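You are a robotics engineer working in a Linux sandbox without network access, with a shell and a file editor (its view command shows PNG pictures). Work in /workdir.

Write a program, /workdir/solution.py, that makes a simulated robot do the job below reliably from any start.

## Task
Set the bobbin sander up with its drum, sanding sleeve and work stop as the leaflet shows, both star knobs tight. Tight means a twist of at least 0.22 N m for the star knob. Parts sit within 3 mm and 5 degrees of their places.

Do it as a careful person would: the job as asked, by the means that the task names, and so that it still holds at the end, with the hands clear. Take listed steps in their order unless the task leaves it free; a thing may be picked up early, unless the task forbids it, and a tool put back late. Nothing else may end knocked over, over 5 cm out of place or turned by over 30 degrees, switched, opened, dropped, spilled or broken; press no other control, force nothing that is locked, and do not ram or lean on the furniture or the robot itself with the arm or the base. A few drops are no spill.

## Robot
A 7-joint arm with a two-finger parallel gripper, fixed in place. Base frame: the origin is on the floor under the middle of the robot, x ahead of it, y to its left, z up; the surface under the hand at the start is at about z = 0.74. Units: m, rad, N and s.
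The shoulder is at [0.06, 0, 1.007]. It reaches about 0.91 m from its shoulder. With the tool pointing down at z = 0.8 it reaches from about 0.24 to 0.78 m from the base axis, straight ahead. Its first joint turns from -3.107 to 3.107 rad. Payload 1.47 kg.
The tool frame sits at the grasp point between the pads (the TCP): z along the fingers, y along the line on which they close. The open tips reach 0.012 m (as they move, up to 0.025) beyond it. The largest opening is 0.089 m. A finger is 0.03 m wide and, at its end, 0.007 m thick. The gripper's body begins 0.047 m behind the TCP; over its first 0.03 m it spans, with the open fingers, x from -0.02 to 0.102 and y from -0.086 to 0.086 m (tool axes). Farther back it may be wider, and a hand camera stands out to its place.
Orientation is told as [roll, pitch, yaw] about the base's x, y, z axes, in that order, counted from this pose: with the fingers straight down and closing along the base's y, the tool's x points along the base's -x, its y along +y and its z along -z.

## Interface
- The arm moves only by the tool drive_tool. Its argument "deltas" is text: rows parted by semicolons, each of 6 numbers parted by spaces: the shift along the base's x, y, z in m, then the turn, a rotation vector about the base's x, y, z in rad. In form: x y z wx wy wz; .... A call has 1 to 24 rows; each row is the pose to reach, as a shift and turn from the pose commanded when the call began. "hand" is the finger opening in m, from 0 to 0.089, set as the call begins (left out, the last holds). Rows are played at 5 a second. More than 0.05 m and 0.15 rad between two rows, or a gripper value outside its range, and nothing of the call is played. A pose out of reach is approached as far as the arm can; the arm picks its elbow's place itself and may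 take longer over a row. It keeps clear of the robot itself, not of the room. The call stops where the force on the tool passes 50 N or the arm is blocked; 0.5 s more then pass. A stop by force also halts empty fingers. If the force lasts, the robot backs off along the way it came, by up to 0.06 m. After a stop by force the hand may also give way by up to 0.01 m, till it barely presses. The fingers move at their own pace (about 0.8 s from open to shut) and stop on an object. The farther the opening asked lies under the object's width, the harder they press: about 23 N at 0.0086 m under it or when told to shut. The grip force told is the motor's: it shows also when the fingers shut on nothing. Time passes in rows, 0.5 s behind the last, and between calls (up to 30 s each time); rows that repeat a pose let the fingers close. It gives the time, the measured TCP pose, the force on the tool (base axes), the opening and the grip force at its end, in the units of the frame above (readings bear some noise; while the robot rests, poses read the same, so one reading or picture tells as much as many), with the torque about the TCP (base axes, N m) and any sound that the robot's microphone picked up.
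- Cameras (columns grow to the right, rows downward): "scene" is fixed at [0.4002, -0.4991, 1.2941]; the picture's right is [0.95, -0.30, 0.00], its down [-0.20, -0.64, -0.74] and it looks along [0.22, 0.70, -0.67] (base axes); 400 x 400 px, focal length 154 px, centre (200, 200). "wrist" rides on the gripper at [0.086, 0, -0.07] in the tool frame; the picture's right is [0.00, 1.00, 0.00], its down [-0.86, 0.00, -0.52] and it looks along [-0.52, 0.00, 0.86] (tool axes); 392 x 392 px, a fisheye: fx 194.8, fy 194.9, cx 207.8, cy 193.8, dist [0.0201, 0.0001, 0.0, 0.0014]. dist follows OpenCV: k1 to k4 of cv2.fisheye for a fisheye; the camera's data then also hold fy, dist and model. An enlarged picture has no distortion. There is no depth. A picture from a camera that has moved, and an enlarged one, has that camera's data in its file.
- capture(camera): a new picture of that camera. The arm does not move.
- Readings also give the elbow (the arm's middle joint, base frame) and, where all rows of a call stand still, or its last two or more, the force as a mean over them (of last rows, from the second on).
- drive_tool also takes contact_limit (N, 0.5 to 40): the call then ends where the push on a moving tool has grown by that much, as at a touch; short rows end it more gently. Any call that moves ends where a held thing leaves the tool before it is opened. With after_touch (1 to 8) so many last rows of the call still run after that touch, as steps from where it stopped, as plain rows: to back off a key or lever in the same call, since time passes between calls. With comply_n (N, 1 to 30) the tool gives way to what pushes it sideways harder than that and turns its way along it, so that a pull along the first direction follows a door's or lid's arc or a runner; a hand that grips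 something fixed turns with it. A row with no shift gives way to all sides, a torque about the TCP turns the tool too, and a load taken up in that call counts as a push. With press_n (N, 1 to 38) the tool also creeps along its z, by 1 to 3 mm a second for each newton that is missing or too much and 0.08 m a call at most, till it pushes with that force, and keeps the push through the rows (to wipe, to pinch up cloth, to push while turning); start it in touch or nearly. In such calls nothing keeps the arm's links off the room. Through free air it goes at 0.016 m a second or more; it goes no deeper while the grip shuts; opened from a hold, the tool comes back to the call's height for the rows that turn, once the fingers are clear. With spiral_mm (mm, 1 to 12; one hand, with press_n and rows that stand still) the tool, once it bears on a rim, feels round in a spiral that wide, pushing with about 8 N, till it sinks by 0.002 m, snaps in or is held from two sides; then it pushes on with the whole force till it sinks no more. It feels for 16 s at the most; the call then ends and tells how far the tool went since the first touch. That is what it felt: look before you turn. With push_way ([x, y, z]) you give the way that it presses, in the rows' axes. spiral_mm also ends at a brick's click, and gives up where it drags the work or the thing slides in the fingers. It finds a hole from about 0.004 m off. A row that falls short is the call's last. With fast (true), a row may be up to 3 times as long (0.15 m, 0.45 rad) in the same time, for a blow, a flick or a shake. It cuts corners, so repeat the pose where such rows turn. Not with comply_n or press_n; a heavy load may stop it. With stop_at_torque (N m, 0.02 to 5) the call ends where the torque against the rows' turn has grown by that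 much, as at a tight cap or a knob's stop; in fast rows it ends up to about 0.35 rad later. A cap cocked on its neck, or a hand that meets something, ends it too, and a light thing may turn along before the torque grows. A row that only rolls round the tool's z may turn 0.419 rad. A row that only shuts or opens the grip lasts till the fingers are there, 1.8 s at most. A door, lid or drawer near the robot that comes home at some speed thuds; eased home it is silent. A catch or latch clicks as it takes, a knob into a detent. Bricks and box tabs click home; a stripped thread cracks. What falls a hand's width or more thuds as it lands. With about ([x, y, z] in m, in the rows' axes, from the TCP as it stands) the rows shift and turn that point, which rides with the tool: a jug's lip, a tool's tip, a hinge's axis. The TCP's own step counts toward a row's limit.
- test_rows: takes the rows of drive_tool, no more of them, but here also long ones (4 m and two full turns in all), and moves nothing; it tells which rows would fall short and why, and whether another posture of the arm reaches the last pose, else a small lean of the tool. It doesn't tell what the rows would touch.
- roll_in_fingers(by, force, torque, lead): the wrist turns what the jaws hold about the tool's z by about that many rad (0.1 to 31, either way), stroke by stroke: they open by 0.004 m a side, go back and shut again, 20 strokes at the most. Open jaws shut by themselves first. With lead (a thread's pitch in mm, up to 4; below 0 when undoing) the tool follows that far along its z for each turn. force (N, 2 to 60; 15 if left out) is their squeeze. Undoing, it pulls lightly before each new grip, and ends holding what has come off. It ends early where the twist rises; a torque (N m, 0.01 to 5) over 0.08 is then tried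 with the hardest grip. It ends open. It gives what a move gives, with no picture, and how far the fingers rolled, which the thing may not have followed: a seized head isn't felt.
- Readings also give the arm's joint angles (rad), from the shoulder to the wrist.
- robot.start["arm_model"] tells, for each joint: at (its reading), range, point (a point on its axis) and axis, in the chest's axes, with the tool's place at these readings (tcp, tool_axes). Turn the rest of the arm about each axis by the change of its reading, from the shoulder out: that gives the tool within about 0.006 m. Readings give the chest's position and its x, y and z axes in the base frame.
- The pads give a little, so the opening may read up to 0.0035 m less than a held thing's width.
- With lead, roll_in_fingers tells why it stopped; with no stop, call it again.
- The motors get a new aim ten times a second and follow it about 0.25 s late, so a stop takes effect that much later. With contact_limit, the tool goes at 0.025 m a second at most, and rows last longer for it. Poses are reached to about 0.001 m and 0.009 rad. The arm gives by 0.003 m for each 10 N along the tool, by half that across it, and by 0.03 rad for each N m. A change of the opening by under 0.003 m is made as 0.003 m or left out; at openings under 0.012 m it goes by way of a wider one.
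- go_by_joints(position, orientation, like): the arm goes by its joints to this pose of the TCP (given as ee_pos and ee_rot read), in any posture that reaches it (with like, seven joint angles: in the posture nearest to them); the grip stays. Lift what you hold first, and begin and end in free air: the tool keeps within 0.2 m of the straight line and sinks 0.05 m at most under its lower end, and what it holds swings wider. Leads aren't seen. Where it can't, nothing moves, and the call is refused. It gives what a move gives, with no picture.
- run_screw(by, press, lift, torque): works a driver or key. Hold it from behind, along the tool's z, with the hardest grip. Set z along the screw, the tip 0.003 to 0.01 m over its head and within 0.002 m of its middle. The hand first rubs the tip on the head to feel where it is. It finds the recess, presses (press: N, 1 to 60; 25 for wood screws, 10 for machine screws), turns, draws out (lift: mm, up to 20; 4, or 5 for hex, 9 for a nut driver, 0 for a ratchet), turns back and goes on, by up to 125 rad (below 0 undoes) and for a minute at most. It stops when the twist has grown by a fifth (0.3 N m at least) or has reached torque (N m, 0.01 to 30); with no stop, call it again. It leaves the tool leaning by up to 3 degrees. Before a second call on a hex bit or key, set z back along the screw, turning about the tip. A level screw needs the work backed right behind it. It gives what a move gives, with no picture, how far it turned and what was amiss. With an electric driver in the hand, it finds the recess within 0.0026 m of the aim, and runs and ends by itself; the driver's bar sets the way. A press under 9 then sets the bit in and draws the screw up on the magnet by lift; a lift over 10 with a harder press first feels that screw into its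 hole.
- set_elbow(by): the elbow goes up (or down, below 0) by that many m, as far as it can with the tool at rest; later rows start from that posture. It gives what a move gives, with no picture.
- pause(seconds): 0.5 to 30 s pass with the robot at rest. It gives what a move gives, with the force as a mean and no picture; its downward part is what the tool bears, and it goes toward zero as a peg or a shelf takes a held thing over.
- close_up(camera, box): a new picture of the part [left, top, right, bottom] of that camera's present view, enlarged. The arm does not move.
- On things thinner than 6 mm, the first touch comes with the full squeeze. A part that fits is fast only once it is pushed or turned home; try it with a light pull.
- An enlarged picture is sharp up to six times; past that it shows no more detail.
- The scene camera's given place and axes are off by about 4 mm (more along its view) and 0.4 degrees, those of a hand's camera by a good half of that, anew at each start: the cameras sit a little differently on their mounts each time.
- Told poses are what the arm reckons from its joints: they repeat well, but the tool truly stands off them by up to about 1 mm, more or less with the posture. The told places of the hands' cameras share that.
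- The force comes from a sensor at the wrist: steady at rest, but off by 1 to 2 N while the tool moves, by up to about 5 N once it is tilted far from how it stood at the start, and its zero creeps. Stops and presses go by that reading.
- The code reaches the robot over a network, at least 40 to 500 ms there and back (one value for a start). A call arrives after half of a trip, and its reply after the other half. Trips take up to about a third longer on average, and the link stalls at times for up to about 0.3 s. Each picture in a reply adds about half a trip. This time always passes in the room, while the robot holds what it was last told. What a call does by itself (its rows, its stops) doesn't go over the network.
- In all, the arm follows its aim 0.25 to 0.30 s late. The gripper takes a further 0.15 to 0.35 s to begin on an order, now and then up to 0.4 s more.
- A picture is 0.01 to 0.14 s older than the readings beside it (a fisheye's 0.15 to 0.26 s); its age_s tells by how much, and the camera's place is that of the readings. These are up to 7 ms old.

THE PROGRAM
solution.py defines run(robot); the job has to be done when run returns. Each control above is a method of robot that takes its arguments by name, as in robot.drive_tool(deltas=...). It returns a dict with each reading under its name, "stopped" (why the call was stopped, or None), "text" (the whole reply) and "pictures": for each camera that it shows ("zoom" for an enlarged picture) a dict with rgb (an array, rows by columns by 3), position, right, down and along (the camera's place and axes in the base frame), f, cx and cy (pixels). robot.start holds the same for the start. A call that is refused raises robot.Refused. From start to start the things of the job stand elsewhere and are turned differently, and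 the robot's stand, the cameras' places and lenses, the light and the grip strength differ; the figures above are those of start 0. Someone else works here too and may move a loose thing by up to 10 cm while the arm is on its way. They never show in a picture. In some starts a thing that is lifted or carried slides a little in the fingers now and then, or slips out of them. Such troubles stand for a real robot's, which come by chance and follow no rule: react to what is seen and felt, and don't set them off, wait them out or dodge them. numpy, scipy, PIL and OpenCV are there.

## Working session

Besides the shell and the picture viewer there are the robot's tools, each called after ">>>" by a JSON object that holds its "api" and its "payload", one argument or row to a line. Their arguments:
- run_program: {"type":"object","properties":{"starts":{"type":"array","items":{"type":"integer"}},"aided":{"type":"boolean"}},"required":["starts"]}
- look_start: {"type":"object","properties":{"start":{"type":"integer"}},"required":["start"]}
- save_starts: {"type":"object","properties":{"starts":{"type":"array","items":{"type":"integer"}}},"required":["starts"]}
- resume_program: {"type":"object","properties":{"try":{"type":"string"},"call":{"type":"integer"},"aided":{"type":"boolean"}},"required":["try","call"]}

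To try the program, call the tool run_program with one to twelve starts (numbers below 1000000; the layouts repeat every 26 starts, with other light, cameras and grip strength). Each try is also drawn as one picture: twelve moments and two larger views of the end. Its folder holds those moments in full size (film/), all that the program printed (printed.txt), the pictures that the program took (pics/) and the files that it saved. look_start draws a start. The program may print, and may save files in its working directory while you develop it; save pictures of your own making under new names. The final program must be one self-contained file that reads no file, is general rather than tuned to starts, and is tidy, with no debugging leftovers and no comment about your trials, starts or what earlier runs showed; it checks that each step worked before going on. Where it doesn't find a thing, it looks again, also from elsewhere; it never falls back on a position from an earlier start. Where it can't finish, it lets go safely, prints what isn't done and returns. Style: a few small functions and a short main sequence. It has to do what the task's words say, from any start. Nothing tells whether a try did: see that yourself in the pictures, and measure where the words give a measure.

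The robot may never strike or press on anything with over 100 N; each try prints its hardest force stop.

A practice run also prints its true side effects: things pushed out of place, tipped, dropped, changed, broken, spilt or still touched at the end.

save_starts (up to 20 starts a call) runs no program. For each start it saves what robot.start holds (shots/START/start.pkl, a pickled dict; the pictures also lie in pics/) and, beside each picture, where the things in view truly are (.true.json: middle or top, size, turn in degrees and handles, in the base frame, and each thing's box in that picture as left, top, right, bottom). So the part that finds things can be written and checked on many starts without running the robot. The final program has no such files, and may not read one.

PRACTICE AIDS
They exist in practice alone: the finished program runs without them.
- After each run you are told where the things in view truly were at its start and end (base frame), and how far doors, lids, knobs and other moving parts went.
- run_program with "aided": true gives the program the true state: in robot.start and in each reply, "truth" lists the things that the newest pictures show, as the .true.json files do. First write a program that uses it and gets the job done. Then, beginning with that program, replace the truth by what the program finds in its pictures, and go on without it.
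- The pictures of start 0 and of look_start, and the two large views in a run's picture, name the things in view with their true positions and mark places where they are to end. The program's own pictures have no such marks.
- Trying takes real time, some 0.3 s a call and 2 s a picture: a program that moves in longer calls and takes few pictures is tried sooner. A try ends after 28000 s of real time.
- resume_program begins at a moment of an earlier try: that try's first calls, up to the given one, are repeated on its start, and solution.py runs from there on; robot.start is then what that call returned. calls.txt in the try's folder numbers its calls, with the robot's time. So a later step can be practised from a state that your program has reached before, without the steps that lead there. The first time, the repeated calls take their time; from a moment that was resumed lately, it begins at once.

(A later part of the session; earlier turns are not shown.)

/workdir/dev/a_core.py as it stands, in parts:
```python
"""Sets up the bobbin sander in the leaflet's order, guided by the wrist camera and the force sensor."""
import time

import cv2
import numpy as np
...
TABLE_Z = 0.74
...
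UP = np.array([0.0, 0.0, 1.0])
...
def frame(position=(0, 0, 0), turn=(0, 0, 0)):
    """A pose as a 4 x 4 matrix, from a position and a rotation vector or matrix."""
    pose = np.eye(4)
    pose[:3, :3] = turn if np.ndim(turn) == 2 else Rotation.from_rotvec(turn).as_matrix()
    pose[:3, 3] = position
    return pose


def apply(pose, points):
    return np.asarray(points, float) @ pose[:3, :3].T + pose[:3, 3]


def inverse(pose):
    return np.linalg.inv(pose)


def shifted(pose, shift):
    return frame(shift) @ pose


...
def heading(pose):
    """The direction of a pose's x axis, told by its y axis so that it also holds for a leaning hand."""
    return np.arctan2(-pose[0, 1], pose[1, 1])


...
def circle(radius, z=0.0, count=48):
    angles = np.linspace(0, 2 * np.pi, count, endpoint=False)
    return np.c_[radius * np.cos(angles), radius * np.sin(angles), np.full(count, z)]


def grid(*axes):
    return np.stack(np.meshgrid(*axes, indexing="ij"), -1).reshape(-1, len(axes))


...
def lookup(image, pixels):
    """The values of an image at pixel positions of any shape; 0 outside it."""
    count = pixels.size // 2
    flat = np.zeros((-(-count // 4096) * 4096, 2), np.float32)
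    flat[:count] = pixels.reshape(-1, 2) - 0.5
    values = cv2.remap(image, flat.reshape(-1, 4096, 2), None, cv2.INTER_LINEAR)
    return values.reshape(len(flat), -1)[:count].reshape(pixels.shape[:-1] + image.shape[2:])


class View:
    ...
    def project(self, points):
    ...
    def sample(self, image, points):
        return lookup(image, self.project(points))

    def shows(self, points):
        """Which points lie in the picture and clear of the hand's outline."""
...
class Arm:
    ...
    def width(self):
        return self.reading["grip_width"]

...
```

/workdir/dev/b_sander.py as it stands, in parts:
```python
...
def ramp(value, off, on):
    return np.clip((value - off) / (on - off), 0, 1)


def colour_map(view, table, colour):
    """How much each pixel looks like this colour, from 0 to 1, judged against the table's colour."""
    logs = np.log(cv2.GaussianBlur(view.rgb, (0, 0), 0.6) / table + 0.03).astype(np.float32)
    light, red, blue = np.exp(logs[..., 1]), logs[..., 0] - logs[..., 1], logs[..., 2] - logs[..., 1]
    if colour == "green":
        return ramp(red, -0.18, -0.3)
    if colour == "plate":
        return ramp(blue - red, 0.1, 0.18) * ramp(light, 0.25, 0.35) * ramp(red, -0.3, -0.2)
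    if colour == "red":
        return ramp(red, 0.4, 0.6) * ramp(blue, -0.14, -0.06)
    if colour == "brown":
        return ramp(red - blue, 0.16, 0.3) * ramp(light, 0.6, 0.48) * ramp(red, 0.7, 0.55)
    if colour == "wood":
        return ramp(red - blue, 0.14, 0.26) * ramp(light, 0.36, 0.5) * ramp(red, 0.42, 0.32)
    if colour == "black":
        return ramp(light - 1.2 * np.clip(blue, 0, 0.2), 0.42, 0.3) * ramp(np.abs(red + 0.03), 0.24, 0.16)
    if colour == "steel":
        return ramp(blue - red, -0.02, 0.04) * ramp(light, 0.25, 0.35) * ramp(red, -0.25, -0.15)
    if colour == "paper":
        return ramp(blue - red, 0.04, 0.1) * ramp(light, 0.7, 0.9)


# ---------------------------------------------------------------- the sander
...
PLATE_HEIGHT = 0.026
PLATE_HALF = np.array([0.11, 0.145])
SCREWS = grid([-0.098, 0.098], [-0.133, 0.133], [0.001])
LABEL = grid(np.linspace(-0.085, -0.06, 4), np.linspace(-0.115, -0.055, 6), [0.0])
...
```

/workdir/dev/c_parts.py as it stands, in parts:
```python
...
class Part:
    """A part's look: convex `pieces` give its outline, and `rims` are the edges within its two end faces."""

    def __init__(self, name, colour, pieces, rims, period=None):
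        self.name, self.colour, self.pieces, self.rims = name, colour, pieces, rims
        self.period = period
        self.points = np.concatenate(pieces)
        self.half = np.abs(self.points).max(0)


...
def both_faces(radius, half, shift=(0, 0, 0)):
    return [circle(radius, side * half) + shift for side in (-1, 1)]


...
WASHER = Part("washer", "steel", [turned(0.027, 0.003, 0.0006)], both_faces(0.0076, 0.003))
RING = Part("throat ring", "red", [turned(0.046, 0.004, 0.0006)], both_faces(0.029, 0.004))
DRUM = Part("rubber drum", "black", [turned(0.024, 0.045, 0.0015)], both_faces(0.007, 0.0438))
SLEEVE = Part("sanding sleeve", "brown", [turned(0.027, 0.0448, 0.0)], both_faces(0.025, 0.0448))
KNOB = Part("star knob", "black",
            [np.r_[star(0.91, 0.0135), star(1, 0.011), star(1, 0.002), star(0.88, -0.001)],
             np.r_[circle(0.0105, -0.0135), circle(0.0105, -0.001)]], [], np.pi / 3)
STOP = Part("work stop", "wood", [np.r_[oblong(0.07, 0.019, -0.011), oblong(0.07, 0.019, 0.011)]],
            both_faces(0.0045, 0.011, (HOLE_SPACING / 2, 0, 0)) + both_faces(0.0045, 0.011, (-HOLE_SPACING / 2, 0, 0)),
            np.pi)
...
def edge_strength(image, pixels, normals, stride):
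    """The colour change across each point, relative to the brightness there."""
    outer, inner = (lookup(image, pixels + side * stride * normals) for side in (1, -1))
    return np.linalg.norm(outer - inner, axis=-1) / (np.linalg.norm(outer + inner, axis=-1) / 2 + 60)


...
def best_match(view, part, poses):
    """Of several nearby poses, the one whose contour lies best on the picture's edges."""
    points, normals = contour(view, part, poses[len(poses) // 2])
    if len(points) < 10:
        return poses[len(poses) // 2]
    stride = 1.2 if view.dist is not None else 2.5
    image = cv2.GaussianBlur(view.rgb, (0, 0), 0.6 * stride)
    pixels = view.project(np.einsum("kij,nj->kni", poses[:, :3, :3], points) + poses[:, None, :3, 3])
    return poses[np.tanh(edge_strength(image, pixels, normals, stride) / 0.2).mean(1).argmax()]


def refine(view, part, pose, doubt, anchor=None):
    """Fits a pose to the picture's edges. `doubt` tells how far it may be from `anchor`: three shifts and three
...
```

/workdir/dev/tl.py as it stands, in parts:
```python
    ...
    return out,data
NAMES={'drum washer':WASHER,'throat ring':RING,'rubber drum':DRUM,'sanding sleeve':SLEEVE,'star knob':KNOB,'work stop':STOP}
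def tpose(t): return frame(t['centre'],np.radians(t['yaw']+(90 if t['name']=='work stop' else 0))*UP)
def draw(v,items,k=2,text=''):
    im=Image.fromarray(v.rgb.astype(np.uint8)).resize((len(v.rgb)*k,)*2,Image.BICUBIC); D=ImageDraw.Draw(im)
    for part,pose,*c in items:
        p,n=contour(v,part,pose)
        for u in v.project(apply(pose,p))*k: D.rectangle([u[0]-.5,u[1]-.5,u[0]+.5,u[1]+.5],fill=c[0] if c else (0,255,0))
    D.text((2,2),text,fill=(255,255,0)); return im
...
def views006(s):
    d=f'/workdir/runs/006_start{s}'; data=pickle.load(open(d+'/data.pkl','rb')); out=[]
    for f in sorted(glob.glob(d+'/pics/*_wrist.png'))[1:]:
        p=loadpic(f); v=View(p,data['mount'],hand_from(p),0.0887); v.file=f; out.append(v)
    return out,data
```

View /tmp/a.png

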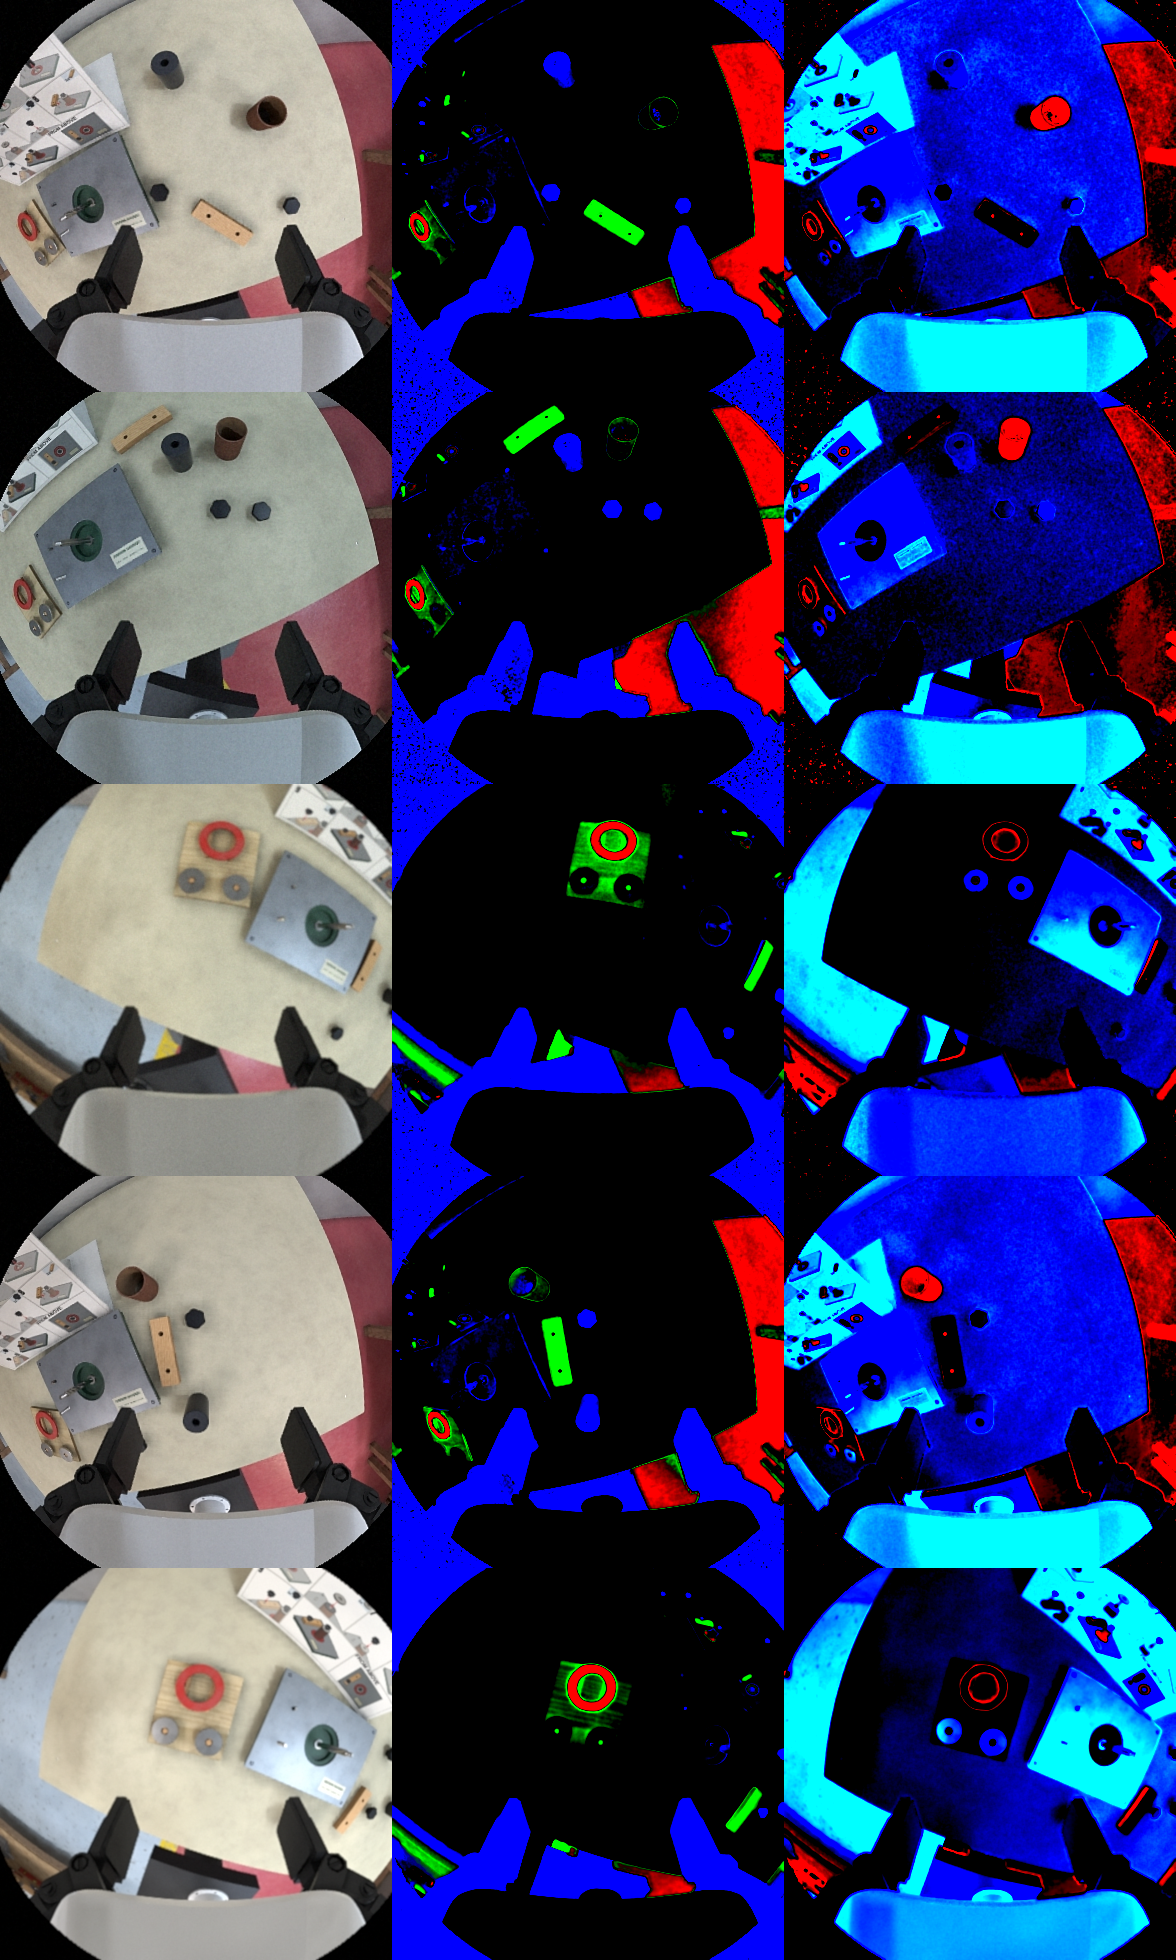

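```bash
cd /workdir; python3 - <<'E'
import re
s=open('dev/b_sander.py').read()
s=s.replace('return ramp(blue - red, -0.02, 0.04) * ramp(light, 0.25, 0.35) * ramp(red, -0.25, -0.15)','return ramp(blue - red, 0.0, 0.07) * ramp(light, 0.2, 0.3) * ramp(red, -0.28, -0.18)')
s=s.replace('''    if colour == "paper":
        return ramp(blue - red, 0.04, 0.1) * ramp(light, 0.7, 0.9)
''','''    if colour == "paper":
        return ramp(blue - red, 0.05, 0.11) * ramp(light, 0.7, 0.9)
    return ramp(np.abs(blue - red + 0.03), 0.14, 0.1) * ramp(light, 0.5, 0.65) * ramp(np.abs(red), 0.16, 0.1)
''')
open('dev/b_sander.py','w').write(s)
s=open('dev/c_parts.py').read()
s=s.replace('''    """A part's look: convex `pieces` give its outline, and `rims` are the edges within its two end faces."""

    def __init__(self, name, colour, pieces, rims, period=None):
        self.name, self.colour, self.pieces, self.rims = name, colour, pieces, rims
        self.period = period
''','''    """A part's look: convex `pieces` give its outline, and `rims` are the edges within its two end faces.
    It looks the same after a turn by `period` (0 if it is round); `tilts` are the ways it can lie."""

    def __init__(self, name, colour, pieces, rims, period=0, tilts=(0,)):
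        self.name, self.colour, self.pieces, self.rims = name, colour, pieces, rims
        self.period, self.tilts = period, tilts
''')
s=s.replace("both_faces(0.007, 0.0438))","both_faces(0.007, 0.0438), 0, (0, np.pi / 2))").replace("both_faces(0.025, 0.0448))","both_faces(0.025, 0.0448), 0, (0, np.pi / 2))")
open('dev/c_parts.py','w').write(s)
E
cat > dev/d_bench.py <<'E'
# ---------------------------------------------------------------- finding things on the bench

CELL = 0.002
MAP_CORNER = np.array([-0.2, -0.7])
MAP_SHAPE = (850, 700)
SPOTS = grid(*(low + np.arange(0, count, 2) * CELL for low, count in zip(MAP_CORNER, MAP_SHAPE[::-1])), [TABLE_Z])
BOARD_HEIGHT = 0.022
LEAFLET_SLOPE = np.array([0.186, 0.0, 0.265])
LEAFLET_HALF = np.array([0.0, 0.21, 0.0])
LOOSE = (RING, STOP, SLEEVE, DRUM, KNOB, WASHER)

Thing = namedtuple("Thing", "part pose")


def cells(points):
    """Where points lie on the maps of the bench, as pixel positions."""
    return (np.asarray(points)[..., :2] - MAP_CORNER) / CELL + 0.5


def paint(image, pixels, value):
    """Fills the convex outline of some pixel positions."""
    outline = cv2.convexHull(np.clip(pixels - 0.5, -5000, 5000).astype(np.float32))
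    cv2.fillConvexPoly(image, np.round(outline).astype(np.int32), float(value))


def table_top(views, table):
    """A map of the table top: the outline of the largest stretch of its colour."""
    seen = np.max([view.sample(colour_map(view, table, "table"), SPOTS) * view.shows(SPOTS) for view in views], 0)
    seen = cv2.erode((seen > 0.5).astype(np.uint8).reshape(-1, MAP_SHAPE[0] // 2), np.ones((5, 5), np.uint8))
    labels = cv2.connectedComponents(seen)[1].ravel()
    top = np.zeros(MAP_SHAPE, np.float32)
    paint(top, cells(SPOTS[labels == np.bincount(labels)[1:].argmax() + 1]), 1)
    return top


def leaflet_face(heights, sides):
    """Points on the leaflet, by shares of its slope and of its half width."""
    return grid(heights, sides) @ [LEAFLET_SLOPE, LEAFLET_HALF]


def find_leaflet(views, table, sander):
    """The pose of the middle of the leaflet's lower edge, which stands somewhere behind the sander."""
    heights, sides = np.linspace(0.04, 0.7, 10), np.linspace(-0.95, 0.95, 15)
    inner = np.r_[leaflet_face([0.03], sides), leaflet_face(heights, [-0.96, 0.96]), leaflet_face([0.2, 0.5], sides)]
    outer = np.r_[leaflet_face([0.0], sides) - (0.012, 0, 0), leaflet_face(heights, [-1.06, 1.06])]
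    papers = [colour_map(view, table, "paper") for view in views]
    for view, paper in zip(views, papers):
        paint(paper, view.project(apply(sander, PLATE)), 0)
    best = np.array([0.2, 0.0, 0.0])
    for spans in ((0.1, 0.2, 0.5), (0.02, 0.04, 0.1), (0.005, 0.01, 0.02)):
        tries = best + grid(*(np.linspace(-span, span, 13) for span in spans))
        poses = np.array([sander @ frame((x, y, -PLATE_HEIGHT), yaw * UP) for x, y, yaw in tries])
        score = sum(view.sample(paper, apply_all(poses, inner)).sum(1) - view.sample(paper, apply_all(poses, outer)).sum(1)
                    for view, paper in zip(views, papers))
        best = tries[score.argmax()]
    return poses[score.argmax()]


def rest_turns(part):
    """The ways in which a part can be turned when it rests on a level surface."""
    for tilt in part.tilts:
        span = part.period if tilt in (0, np.pi) else np.pi if tilt == np.pi / 2 else 2 * np.pi
        for yaw in np.arange(0, span - 0.01, 0.1 if part is STOP else 0.2) if span else [0]:
            yield Rotation.from_euler("yz", [tilt, yaw]).as_matrix()


def outline_score(view, likeness, corners):
    """For each set of corners: the share of its outline that lies on an edge with the part's colour inside."""
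    pixels = view.project(corners)
    outline = np.take_along_axis(pixels, (pixels @ circle(1, count=16)[:, :2].T).argmax(1)[..., None], 1)
    sides = np.roll(outline, -1, 1) - outline
    lengths = np.linalg.norm(sides, axis=-1) + 1e-9
    marks = outline[:, :, None] + sides[:, :, None] * np.array([0.17, 0.5, 0.83])[:, None]
    stride = np.maximum(1.5, 0.003 * view.focal[0] / np.linalg.norm(corners[:, 0] - view.eye, axis=1))
    normals = (sides[..., ::-1] * (1, -1) / lengths[..., None] * stride[:, None, None])[:, :, None]
    merit = lookup(likeness, marks - normals) * np.tanh(edge_strength(view.rgb, marks, normals, 1) / 0.12)
    merit *= 1 - 0.4 * lookup(likeness, marks + normals)
    return np.average(merit.mean(2), axis=1, weights=lengths)


def best_rest(view, likeness, part, supports):
    """The resting pose of a part that suits the picture best, and its score; `supports` are the spots to try."""
    blobs = np.zeros(likeness.shape, np.uint8)
    cv2.drawContours(blobs, cv2.findContours((likeness > 0.4).astype(np.uint8), cv2.RETR_EXTERNAL,
                                             cv2.CHAIN_APPROX_SIMPLE)[0], -1, 1, -1)
    corners = part.points[::max(1, len(part.points) // 50)]
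    best, found, trials = 0.0, None, {}
    for turn in rest_turns(part):
        height = round(-(part.points @ turn[2]).min(), 4)
        if height not in trials:
            spots = supports + height * UP
            spots = spots[view.sample(blobs, spots) > 0]
            trials[height] = spots[view.shows(spots)]
        spots = trials[height]
        spots = spots[view.sample(blobs, spots[:, None] + 0.5 * corners[::3] @ turn.T).mean(1) > 0.8]
        if len(spots):
            scores = outline_score(view, likeness, spots[:, None] + corners @ turn.T)
            if scores.max() > best:
                best, found = scores.max(), frame(spots[scores.argmax()], turn)
    return found, best


def rest_doubt(part, pose, shift):
    """How far a resting part may be from a pose: it can shift and turn on its support."""
    turns = part.period or abs(pose[2, 2]) < 0.95
    return np.array([shift, shift, 0.0005, 0.003, 0.003, 0.15 if turns else 1e-4])


class Bench:
    """What is known about the table and all that stands on it."""

    def __init__(self, table, sander, views):
        self.table, self.sander = table, sander
        self.top = table_top(views, table)
        self.leaflet = find_leaflet(views, table, sander)
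        self.loose, self.fitted = [], []

    def supports(self, part):
        """The spots on which a part may rest: on the plate, on the table or, if flat, on the parts board."""
        spots = SPOTS[lookup(self.top, cells(SPOTS)) > 0]
        on_plate = np.all(np.abs(apply(inverse(self.sander), spots)[:, :2]) < PLATE_HALF, axis=1)
        levels = (0, BOARD_HEIGHT) if part in (WASHER, RING) else (0,)
        return np.concatenate([spots[on_plate] + PLATE_HEIGHT * UP] + [spots[~on_plate] + z * UP for z in levels])

    def spot(self, view):
        """The loose parts that a wide view shows."""
        free = np.ones(view.rgb.shape[:2], np.float32)
        paint(free, view.project(apply(self.leaflet, leaflet_face(np.linspace(0, 1, 9), np.linspace(-1, 1, 15)))), 0)
        for part, pose in self.fitted:
            paint(free, view.project(apply(pose, part.points)), 0)
        found = []
        for part in LOOSE:
            likeness, supports = colour_map(view, self.table, part.colour), self.supports(part)
            for _ in range(part.count - sum(thing.part is part for thing in self.fitted)):
                pose, score = best_rest(view, likeness * free, part, supports)
                if score < 0.5:
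                    break
                pose, quality = refine(view, part, pose, rest_doubt(part, pose, 0.004))
                paint(free, view.project(apply(pose, part.points)), 0)
                found.append(Thing(part, pose))
                view.notes = getattr(view, "notes", []) + [(score, quality)]
        return found
E
python3 - <<'E'
s=open('/workdir/dev/a_core.py').read()
s=s.replace("import time\n","import time\nfrom collections import namedtuple\n")
s=s.replace('''def inverse(pose):''','''def apply_all(poses, points):
    return np.einsum("kij,nj->kni", poses[:, :3, :3], points) + poses[:, None, :3, 3]


def inverse(pose):''')
s=s.replace('''    count = pixels.size // 2
    flat = np.zeros((-(-count // 4096) * 4096, 2), np.float32)''','''    count = pixels.size // 2
    flat = np.zeros(((count // 4096 + 1) * 4096, 2), np.float32)''')
open('/workdir/dev/a_core.py','w').write(s)
s=open('/workdir/dev/b_sander.py').read()
s=s.replace("SCREWS = grid(","PLATE = grid(*(np.linspace(-half, half, 9) for half in PLATE_HALF), [0.0])\nSCREWS = grid(")
open('/workdir/dev/b_sander.py','w').write(s)
s=open('/workdir/dev/c_parts.py').read()
s=s.replace('''view.project(np.einsum("kij,nj->kni", poses[:, :3, :3], points) + poses[:, None, :3, 3])''',"view.project(apply_all(poses, points))")
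s=s.replace("def __init__(self, name, colour, pieces, rims, period=0, tilts=(0,)):\n        self.name, self.colour, self.pieces, self.rims = name, colour, pieces, rims","def __init__(self, name, count, colour, pieces, rims, period=0, tilts=(0,)):\n        self.name, self.count, self.colour, self.pieces, self.rims = name, count, colour, pieces, rims")
for n,c in (("washer",2),("throat ring",1),("rubber drum",1),("sanding sleeve",1),("star knob",2),("work stop",1)): s=s.replace(f'Part("{n}", ',f'Part("{n}", {c}, ')
open('/workdir/dev/c_parts.py','w').write(s)
E
cat > /tmp/det.py <<'E'
exec(open('/workdir/dev/tl.py').read())
import sys
ims=[]
for s in range(12):
    vs,d=views006(s); t0=time.time(); B=Bench(d['table'],d['S'],[vs[0],vs[6],vs[7]])
    tr=[t for t in d['truth'] if t['name'] in NAMES]
    lf=[t for t in d['truth'] if t['name']=='leaflet']
    print(s,'leaf',apply(B.leaflet,[0.093,0,0])*1000,np.degrees(heading(B.leaflet))-90,[(t['centre'],t['yaw']) for t in lf],round(time.time()-t0,2))
    for k in (6,7):
        v=vs[k]; t0=time.time(); F=B.spot(v); dt=time.time()-t0; out=[]
        for th,n in zip(F,v.notes):
            c=[t for t in tr if NAMES[t['name']] is th.part]; e=min((th.pose[:3,3]-t['centre'] for t in c),key=np.linalg.norm)*1000
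            out.append(f"{th.part.name[-4:]}{'!' if np.linalg.norm(e)>6 or th.pose[2,2]<.9 else ''} {np.linalg.norm(e):.0f} {n[0]:.2f}/{n[1]:.2f}")
        print('  ',k,round(dt,1),' | '.join(out))
        im=draw(v,F,k=1,text=str(s)); D=ImageDraw.Draw(im)
        for u in v.project(apply(B.leaflet,np.r_[leaflet_face([0,1],np.linspace(-1,1,30)),leaflet_face(np.linspace(0,1,30),[-1,1])])): D.ellipse([u[0]-1,u[1]-1,u[0]+1,u[1]+1],fill=(255,0,255))
        e=np.argwhere(cv2.morphologyEx(B.top,cv2.MORPH_GRADIENT,np.ones((3,3)))>0)[::10,::-1]*CELL+MAP_CORNER
        for u in v.project(np.c_[e,np.full(len(e),TABLE_Z)]): D.point(tuple(u),fill=(0,255,255))
        ims.append(im.crop((0,0,392,310)).resize((392,310)))
M=Image.new('RGB',(392*4,310*6))
for i,im in enumerate(ims): M.paste(im,(i%4*392,i//4*310))
M.save('/tmp/a.png')
E
python3 /tmp/det.py
```

```text
0 leaf [775.26 134.34 739.78] -93.453082291338 [([0.781, 0.144, 0.873], -94.0)] 1.51
   6 1.4 ring! 40 0.96/0.65 | stop 1 0.78/0.76 | eeve 0 0.83/0.94 | drum 1 0.51/0.91 | knob 1 0.98/1.00 | knob 1 0.94/1.00
   7 1.1 ring 1 0.92/0.90 | eeve! 26 0.73/0.79 | knob 1 0.97/0.90 | knob! 224 0.53/0.00 | sher! 22 0.77/0.55 | sher! 22 0.69/0.51
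1 leaf [651.09 713.23 739.85] -46.916786184635875 [] 1.48
   6 0.7 ring 0 0.97/0.80 | stop 1 0.78/0.80 | eeve 1 0.80/0.95 | drum 1 0.63/0.99 | knob 1 0.94/1.00 | knob 1 0.92/1.00 | sher! 42 0.83/0.88 | sher! 36 0.79/0.82
   7 0.5 ring 0 0.97/0.97 | knob 2 1.00/1.00 | knob 2 0.97/0.94 | sher! 22 0.86/0.56 | sher 1 0.70/0.67
2 leaf [875.07 -48.53 739.83] -80.24361658956394 [] 1.34
   6 2.7 ring! 39 0.96/0.67 | stop 2 0.77/0.88 | eeve 0 0.76/0.95 | drum 0 0.57/1.00 | knob 2 0.91/1.00 | knob 2 0.91/1.00 | sher! 37 0.63/0.60
   7 1.2 ring 1 0.90/0.99 | stop 2 0.56/0.81 | eeve! 29 0.65/0.79 | drum! 9 0.93/0.91 | knob 4 0.85/0.00 | knob 4 0.73/0.00 | sher! 23 0.75/0.67 | sher! 23 0.70/0.54
3 leaf [846.35 107.34 740.26] -73.56990349166361 [([0.853, 0.109, 0.873], -73.0)] 1.08
   6 2.2 ring! 44 0.97/0.76 | stop 2 0.71/0.90 | eeve 3 0.89/0.95 | drum 2 0.64/1.00 | knob 2 0.93/1.00 | knob 2 0.90/1.00 | sher! 41 0.79/0.73 | sher! 48 0.73/0.70
   7 1.3 ring 2 0.97/0.99 | stop! 18 0.57/0.48 | knob 3 0.99/0.90 | knob 4 0.95/1.00 | sher! 25 0.78/0.79 | sher 2 0.76/0.64
4 leaf [834.63  40.14 740.2 ] -90.69092285326275 [([0.837, 0.044, 0.873], -91.0)] 1.02
   6 1.7 ring! 40 0.95/0.69 | stop 2 0.78/0.85 | eeve 2 0.73/0.97 | drum 1 0.64/0.94 | knob 1 0.99/1.00 | knob 3 0.95/1.00
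   7 1.1 ring 2 0.84/1.00 | eeve! 8 0.82/0.92 | drum 4 0.85/0.94 | sher 2 0.70/0.69 | sher! 23 0.62/0.47
5 leaf [889.1  159.24 739.73] -92.34058819189566 [] 1.05
   6 1.0 ring! 40 0.96/0.55 | stop 3 0.80/0.61 | eeve 3 0.71/0.91 | knob 2 0.94/0.97 | knob 1 0.85/0.83 | sher! 687 0.65/0.79
   7 0.8 ring 2 0.90/0.96 | drum! 63 0.78/0.46 | knob 1 0.91/0.93 | knob 2 0.67/0.00 | sher! 876 0.62/0.07 | sher! 24 0.59/0.53
6 leaf [709.5  622.89 739.64] -45.85017786385338 [] 1.07
   6 0.9 ring! 38 0.92/0.67 | stop 1 0.85/0.59 | eeve 1 0.62/0.81 | knob 1 0.89/1.00 | knob 2 0.81/0.70 | sher! 565 0.63/0.72
   7 0.6 ring 1 0.85/0.94 | knob! 90 0.90/0.00 | knob 2 0.82/0.95 | sher! 23 0.63/0.42
7 leaf [827.29  48.04 740.1 ] -92.38245376061758 [([0.831, 0.048, 0.873], -93.0)] 1.25
   6 0.5 ring! 39 0.97/0.53 | stop 1 0.81/0.83 | eeve 3 0.81/0.84 | drum 1 0.66/0.92 | knob 1 0.92/1.00 | knob 1 0.89/1.00
   7 0.6 ring 1 0.97/0.91 | eeve! 7 0.95/0.97 | drum! 58 0.83/0.52 | sher! 23 0.64/0.63 | sher! 846 0.63/0.36
8 leaf [864.41  21.94 740.13] -106.38492647053292 [] 1.08
   6 2.3 ring! 38 0.97/0.74 | stop 1 0.71/0.89 | eeve 2 0.64/0.86 | knob 1 0.94/0.93 | knob 1 0.78/1.00 | sher! 653 0.62/0.82
   7 1.4 ring 1 0.87/0.94 | stop 4 0.65/0.70 | knob 3 0.84/1.00 | knob! 98 0.56/0.00 | sher 1 0.75/0.47 | sher! 23 0.71/0.62
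9 leaf [772.95 178.19 740.23] -92.08700100738265 [([0.776, 0.187, 0.873], -94.0)] 1.48
   6 2.6 ring! 40 0.94/0.66 | stop 2 0.84/0.90 | eeve 1 0.81/0.95 | drum 2 0.53/1.00 | knob 2 0.90/1.00 | sher! 45 0.71/0.87
   7 1.3 ring 2 0.96/0.97 | eeve! 26 0.65/0.81 | knob 2 0.95/1.00 | knob 2 0.94/1.00 | sher! 24 0.77/0.85 | sher! 24 0.69/0.64
10 leaf [619.36 820.02 739.69] -74.74591329809326 [] 1.45
   6 0.7 ring! 41 0.94/0.64 | stop! 329 0.61/0.54 | eeve 2 0.75/0.94 | drum 1 0.59/0.98 | knob 2 0.89/1.00 | knob 2 0.86/1.00
   7 0.8 ring 1 0.86/0.97 | stop! 16 0.50/0.50 | knob 1 0.96/1.00 | sher! 872 0.60/0.35 | sher! 352 0.59/0.46
11 leaf [849.78 247.86 739.74] -89.46644344273946 [] 1.45
   6 0.6 ring! 41 0.97/0.67 | stop 2 0.54/0.78 | eeve 1 0.85/0.86 | drum 0 0.61/0.99 | knob 3 0.86/0.90 | knob 3 0.86/1.00
   7 0.6 ring 1 0.92/0.97 | eeve! 26 0.90/0.77 | knob 3 0.93/1.00 | knob 4 0.92/0.85 | sher! 26 0.65/0.73 | sher! 24 0.58/0.65
```

View /tmp/a.png

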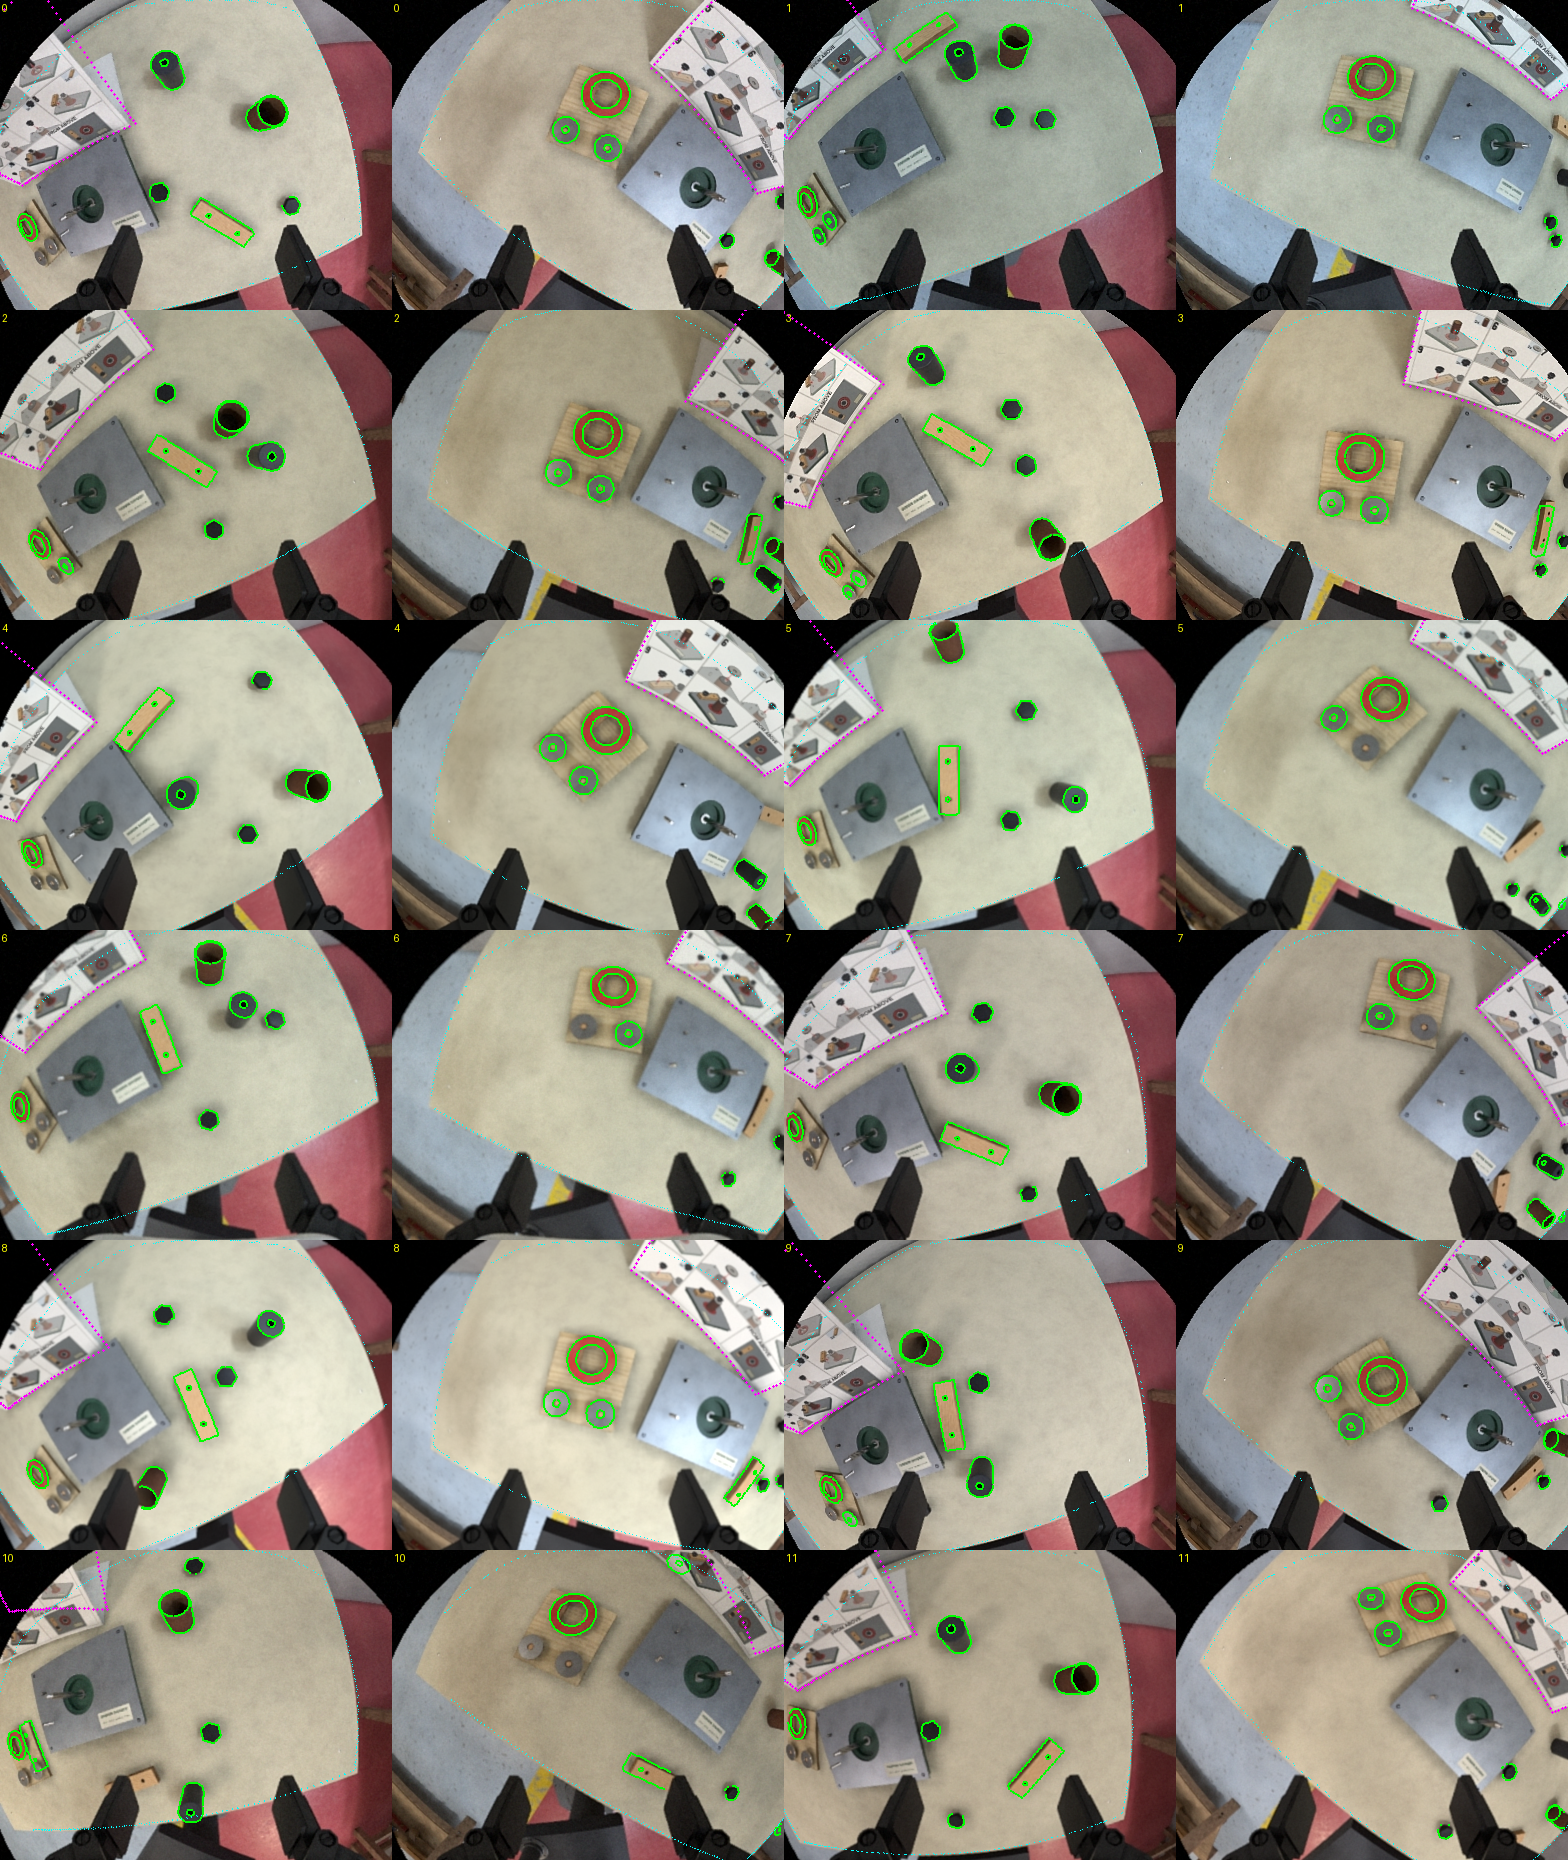

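```bash
cd /workdir; cat > /tmp/stat.py <<'E'
exec(open('/workdir/dev/tl.py').read())
acc={}
for s in range(12):
    vs,d=views006(s)
    for v in vs:
        logs=np.log(cv2.GaussianBlur(v.rgb,(0,0),0.6)/d['table']+0.03); F=np.dstack([np.exp(logs[...,1]),logs[...,0]-logs[...,1],logs[...,2]-logs[...,1]]).astype(np.float32)
        for t in d['truth']:
            if t['name'] not in NAMES: continue
            part=NAMES[t['name']]; P=apply(tpose(t),part.points)
            if not v.shows(P).all() or np.linalg.norm(P[0]-v.eye)>0.45: continue
            m=np.zeros((392,392),np.float32); paint(m,v.project(P),1)
            if part in(WASHER,RING): paint(m,v.project(apply(tpose(t),np.concatenate(part.rims))),0)
            e=cv2.erode(m,np.ones((5,5)))
            acc.setdefault(t['name'],[]).append(F[e>0])
            if part in (DRUM,KNOB):
                o=cv2.dilate(m,np.ones((9,9)))-cv2.dilate(m,np.ones((5,5))); acc.setdefault('around',[]).append(F[o>0])
        P=apply(d['S'],grid([-.08,.08],np.linspace(-.03,.07,20),[0])); acc.setdefault('plate',[]).append(v.sample(F,P)[v.shows(P)])
for k,a in acc.items():
    a=[x for x in a if len(x)>5]
    lo=np.array([np.percentile(x,20,axis=0) for x in a]); hi=np.array([np.percentile(x,80,axis=0) for x in a])
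    print(k,len(a)); 
    for i,n in enumerate(('light','red','blue')): print('   ',n,np.percentile(lo[:,i],[2,50]),np.percentile(hi[:,i],[50,98]))
E
python3 /tmp/stat.py
```

```text
plate 96
    light [0.6 0.7] [0.94 1.27]
    red [-0.12 -0.09] [-0.06 -0.04]
    blue [0.13 0.17] [0.19 0.22]
drum washer 74
    light [0.52 0.69] [0.87 1.54]
    red [-0.05 -0.01] [-0.    0.02]
    blue [0.05 0.09] [0.1  0.15]
throat ring 35
    light [0.27 0.34] [0.43 0.59]
    red [0.5  0.77] [0.95 1.03]
    blue [-0.04  0.02] [0.06 0.1 ]
star knob 58
    light [0.12 0.21] [0.33 0.55]
    red [-0.12 -0.09] [-0.04  0.03]
    blue [-0.01  0.14] [0.21 0.23]
around 72
    light [0.37 0.84] [1.06 1.23]
    red [-0.09 -0.02] [-0.01  0.01]
    blue [-0.02  0.  ] [0.02 0.17]
rubber drum 14
    light [0.19 0.33] [0.39 0.5 ]
    red [-0.11 -0.09] [-0.02  0.02]
    blue [0.02 0.05] [0.22 0.23]
sanding sleeve 13
    light [0.08 0.18] [0.32 0.44]
    red [0.17 0.27] [0.37 0.43]
    blue [-0.42 -0.29] [-0.12 -0.08]
work stop 33
    light [0.35 0.53] [0.93 1.06]
    red [0.15 0.16] [0.2  0.25]
    blue [-0.36 -0.22] [-0.15 -0.13]
```

```bash
cd /workdir; python3 - <<'E'
s=open('dev/b_sander.py').read()
s=s.replace('ramp(light - 1.2 * np.clip(blue, 0, 0.2), 0.42, 0.3)','ramp(light - 0.8 * np.clip(blue, 0, 0.2), 0.56, 0.42)')
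s=s.replace('ramp(blue - red, 0.0, 0.07) * ramp(light, 0.2, 0.3)','ramp(blue - red, -0.02, 0.05) * ramp(light, 0.2, 0.3)')
s=s.replace('ramp(red - blue, 0.16, 0.3) * ramp(light, 0.6, 0.48)','ramp(red - blue, 0.14, 0.26) * ramp(light, 0.66, 0.52)')
s=s.replace('ramp(red - blue, 0.14, 0.26) * ramp(light, 0.36, 0.5) * ramp(red, 0.42, 0.32)','ramp(red - blue, 0.14, 0.26) * ramp(light, 0.22, 0.36) * ramp(red, 0.36, 0.28)')
open('dev/b_sander.py','w').write(s)
s=open('dev/d_bench.py').read()
s=s.replace('''    outer = np.r_[leaflet_face([0.0], sides) - (0.012, 0, 0), leaflet_face(heights, [-1.06, 1.06])]
''','''    outer = np.r_[leaflet_face([-0.03, -0.1], sides), leaflet_face(heights, [-1.06, 1.06])]
''')
s=s.replace('''            trials[height] = spots[view.shows(spots)]''','''            trials[height] = spots[in_sight(view, spots)]''')
s=s.replace('''def best_rest(''','''def in_sight(view, points):
    """Which points a wide view shows near and steeply enough for finding a part there."""
    rays = points - view.eye
    return view.shows(points) & (np.hypot(rays[..., 0], rays[..., 1]) < -1.2 * rays[..., 2])


def along_sight(view, pose, heights):
    """The poses that lie on one line of sight with this one, at the given heights."""
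    ray = pose[:3, 3] - view.eye
    return np.array([shifted(pose, ray * (height - pose[2, 3]) / ray[2]) for height in heights])


def best_rest(''')
s=s.replace('''                pose, quality = refine(view, part, pose, rest_doubt(part, pose, 0.004))
''','''                pose, quality = settle(view, part, pose)
''')
s=s.replace('''def rest_doubt(part, pose, shift):
    """How far a resting part may be from a pose: it can shift and turn on its support."""
    turns = part.period or abs(pose[2, 2]) < 0.95
    return np.array([shift, shift, 0.0005, 0.003, 0.003, 0.15 if turns else 1e-4])
''','''def settle(view, part, pose):
    """Fits a resting part to a picture: it may shift and turn, and a flat one may lie on pegs or rails."""
    turns = part.period or abs(pose[2, 2]) < 0.95
    doubt = np.array([0.004, 0.004, 0.0005, 0.003, 0.003, 0.15 if turns else 1e-4])
    if part in (WASHER, RING):
        doubt[2] = 0.004
        if view.dist is not None:
            pose = refine(view, part, pose, doubt)[0]
            pose = best_match(view, part, along_sight(view, pose, TABLE_Z + np.arange(0.003, 0.034, 0.002)))
    if part is KNOB:
        pose = refine(view, part, pose, doubt)[0]
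        fits = [refine(view, part, pose @ frame(turn=yaw * UP), doubt) for yaw in (-0.35, 0, 0.35)]
        return max(fits, key=lambda fit: fit[1])
    return refine(view, part, pose, doubt)
''')
open('dev/d_bench.py','w').write(s)
E
sed -i 's/\[vs\[0\],vs\[6\],vs\[7\]\]/[vs[0],vs[1],vs[6],vs[7]]/' /tmp/det.py; python3 /tmp/det.py
```

```text
0 leaf [775.26 134.34 739.78] -93.453082291338 [([0.781, 0.144, 0.873], -94.0)] 1.9
   6 2.3 stop 1 0.78/0.76 | eeve 0 0.88/0.94 | drum 1 0.79/0.91 | knob 1 1.00/1.00 | knob 1 0.88/1.00
   7 0.7 ring 2 0.92/0.91 | knob 1 0.98/0.95 | sher 3 0.77/0.75 | sher 2 0.73/0.83
1 leaf [649.16 712.79 739.85] -47.29875804805643 [] 1.4
   6 1.5 stop 1 0.78/0.80 | eeve 1 0.85/0.95 | drum 1 0.89/0.99 | knob 1 0.98/1.00 | knob 1 0.93/1.00 | sher! 207 0.51/0.40
   7 0.6 ring 1 0.97/0.97 | sher! 9 0.87/0.85 | sher 4 0.75/0.68
2 leaf [875.07 -48.53 739.83] -80.24361658956394 [] 1.79
   6 1.9 stop 2 0.77/0.88 | eeve 0 0.81/0.95 | drum 0 0.86/1.00 | knob 1 0.97/1.00 | knob 2 0.97/1.00
   7 1.0 ring 1 0.90/0.99 | stop 2 0.74/0.81 | knob 4 0.83/0.00 | sher! 17 0.77/0.68 | sher 1 0.73/0.67
3 leaf [846.35 107.34 740.26] -73.56990349166361 [([0.853, 0.109, 0.873], -73.0)] 1.86
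   6 1.9 stop 2 0.71/0.90 | eeve 3 0.92/0.95 | drum 2 0.91/1.00 | knob 2 0.97/1.00 | knob 2 0.92/1.00
   7 0.8 ring 2 0.97/0.99 | stop 1 0.78/0.89 | sher! 16 0.79/0.81 | sher! 23 0.79/0.69
4 leaf [832.97  41.5  740.2 ] -90.88190878497302 [([0.837, 0.044, 0.873], -91.0)] 1.41
   6 2.5 stop 2 0.77/0.85 | eeve 2 0.77/0.97 | drum 1 0.71/0.94 | knob 1 0.99/1.00 | knob 2 0.99/1.00
   7 1.2 ring 2 0.84/0.99 | knob! 167 0.70/0.46 | sher 5 0.74/0.69 | sher 4 0.64/0.52
5 leaf [888.28 159.55 739.73] -92.14960226018539 [] 1.68
   6 1.6 stop 3 0.80/0.61 | eeve 3 0.82/0.91 | drum 1 0.71/1.00 | knob 2 0.99/1.00 | knob 1 0.97/1.00
   7 0.9 ring 4 0.90/0.94 | sher! 9 0.72/0.61 | sher 4 0.66/0.77
6 leaf [707.57 622.45 739.64] -46.232149727273935 [] 1.39
   6 1.6 stop 1 0.85/0.59 | eeve 1 0.69/0.81 | drum 1 0.73/0.98 | knob 1 0.99/1.00 | knob 2 0.95/0.97
   7 0.7 ring 5 0.85/0.95 | knob 1 0.98/1.00 | sher! 12 0.69/0.60 | sher! 10 0.61/0.64
7 leaf [826.48  48.66 740.1 ] -92.00048189719703 [([0.831, 0.048, 0.873], -93.0)] 1.79
   6 1.6 stop 1 0.81/0.83 | eeve 3 0.86/0.84 | drum 1 0.74/0.92 | knob 1 0.98/1.00 | knob 1 0.98/1.00
   7 0.7 ring 4 0.97/0.93 | stop! 8 0.52/0.59 | sher! 12 0.71/0.69 | sher 2 0.64/0.71
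8 leaf [863.96  20.45 740.13] -107.33985612908428 [] 1.46
   6 1.8 stop 1 0.71/0.89 | eeve 1 0.67/0.86 | drum 1 0.72/1.00 | knob 2 1.00/0.89 | knob 1 0.90/1.00
   7 0.7 ring 2 0.87/0.93 | stop 4 0.73/0.70 | sher! 9 0.77/0.56 | sher! 17 0.72/0.71
9 leaf [772.94 179.54 740.23] -92.27798693909293 [([0.776, 0.187, 0.873], -94.0)] 1.44
   6 2.1 stop 2 0.84/0.90 | eeve 1 0.91/0.95 | drum 2 0.76/1.00 | knob 2 0.95/1.00
   7 0.8 ring 2 0.96/0.97 | stop 3 0.70/0.81 | knob 2 0.97/1.00 | sher! 24 0.80/0.86 | sher! 11 0.70/0.69
10 leaf [516.07 798.48 739.69] -57.36619351245829 [] 1.42
   6 1.1 eeve 2 0.80/0.94 | drum 2 0.72/0.98 | knob 2 0.97/0.87 | knob 2 0.96/1.00
   7 1.4 ring 4 0.86/0.97 | stop 2 0.56/0.85 | knob 1 0.99/1.00 | sher! 19 0.65/0.84 | sher 5 0.61/0.81
11 leaf [849.78 247.86 739.74] -89.46644344273946 [] 1.39
   6 1.8 stop 2 0.68/0.78 | eeve 1 0.89/0.90 | drum 0 0.90/0.99 | knob 2 0.96/0.95 | knob 2 0.79/0.97
   7 0.8 ring 3 0.92/0.97 | knob 2 1.00/1.00 | knob 3 0.96/0.95 | sher! 12 0.76/0.76 | sher! 11 0.65/0.77
```

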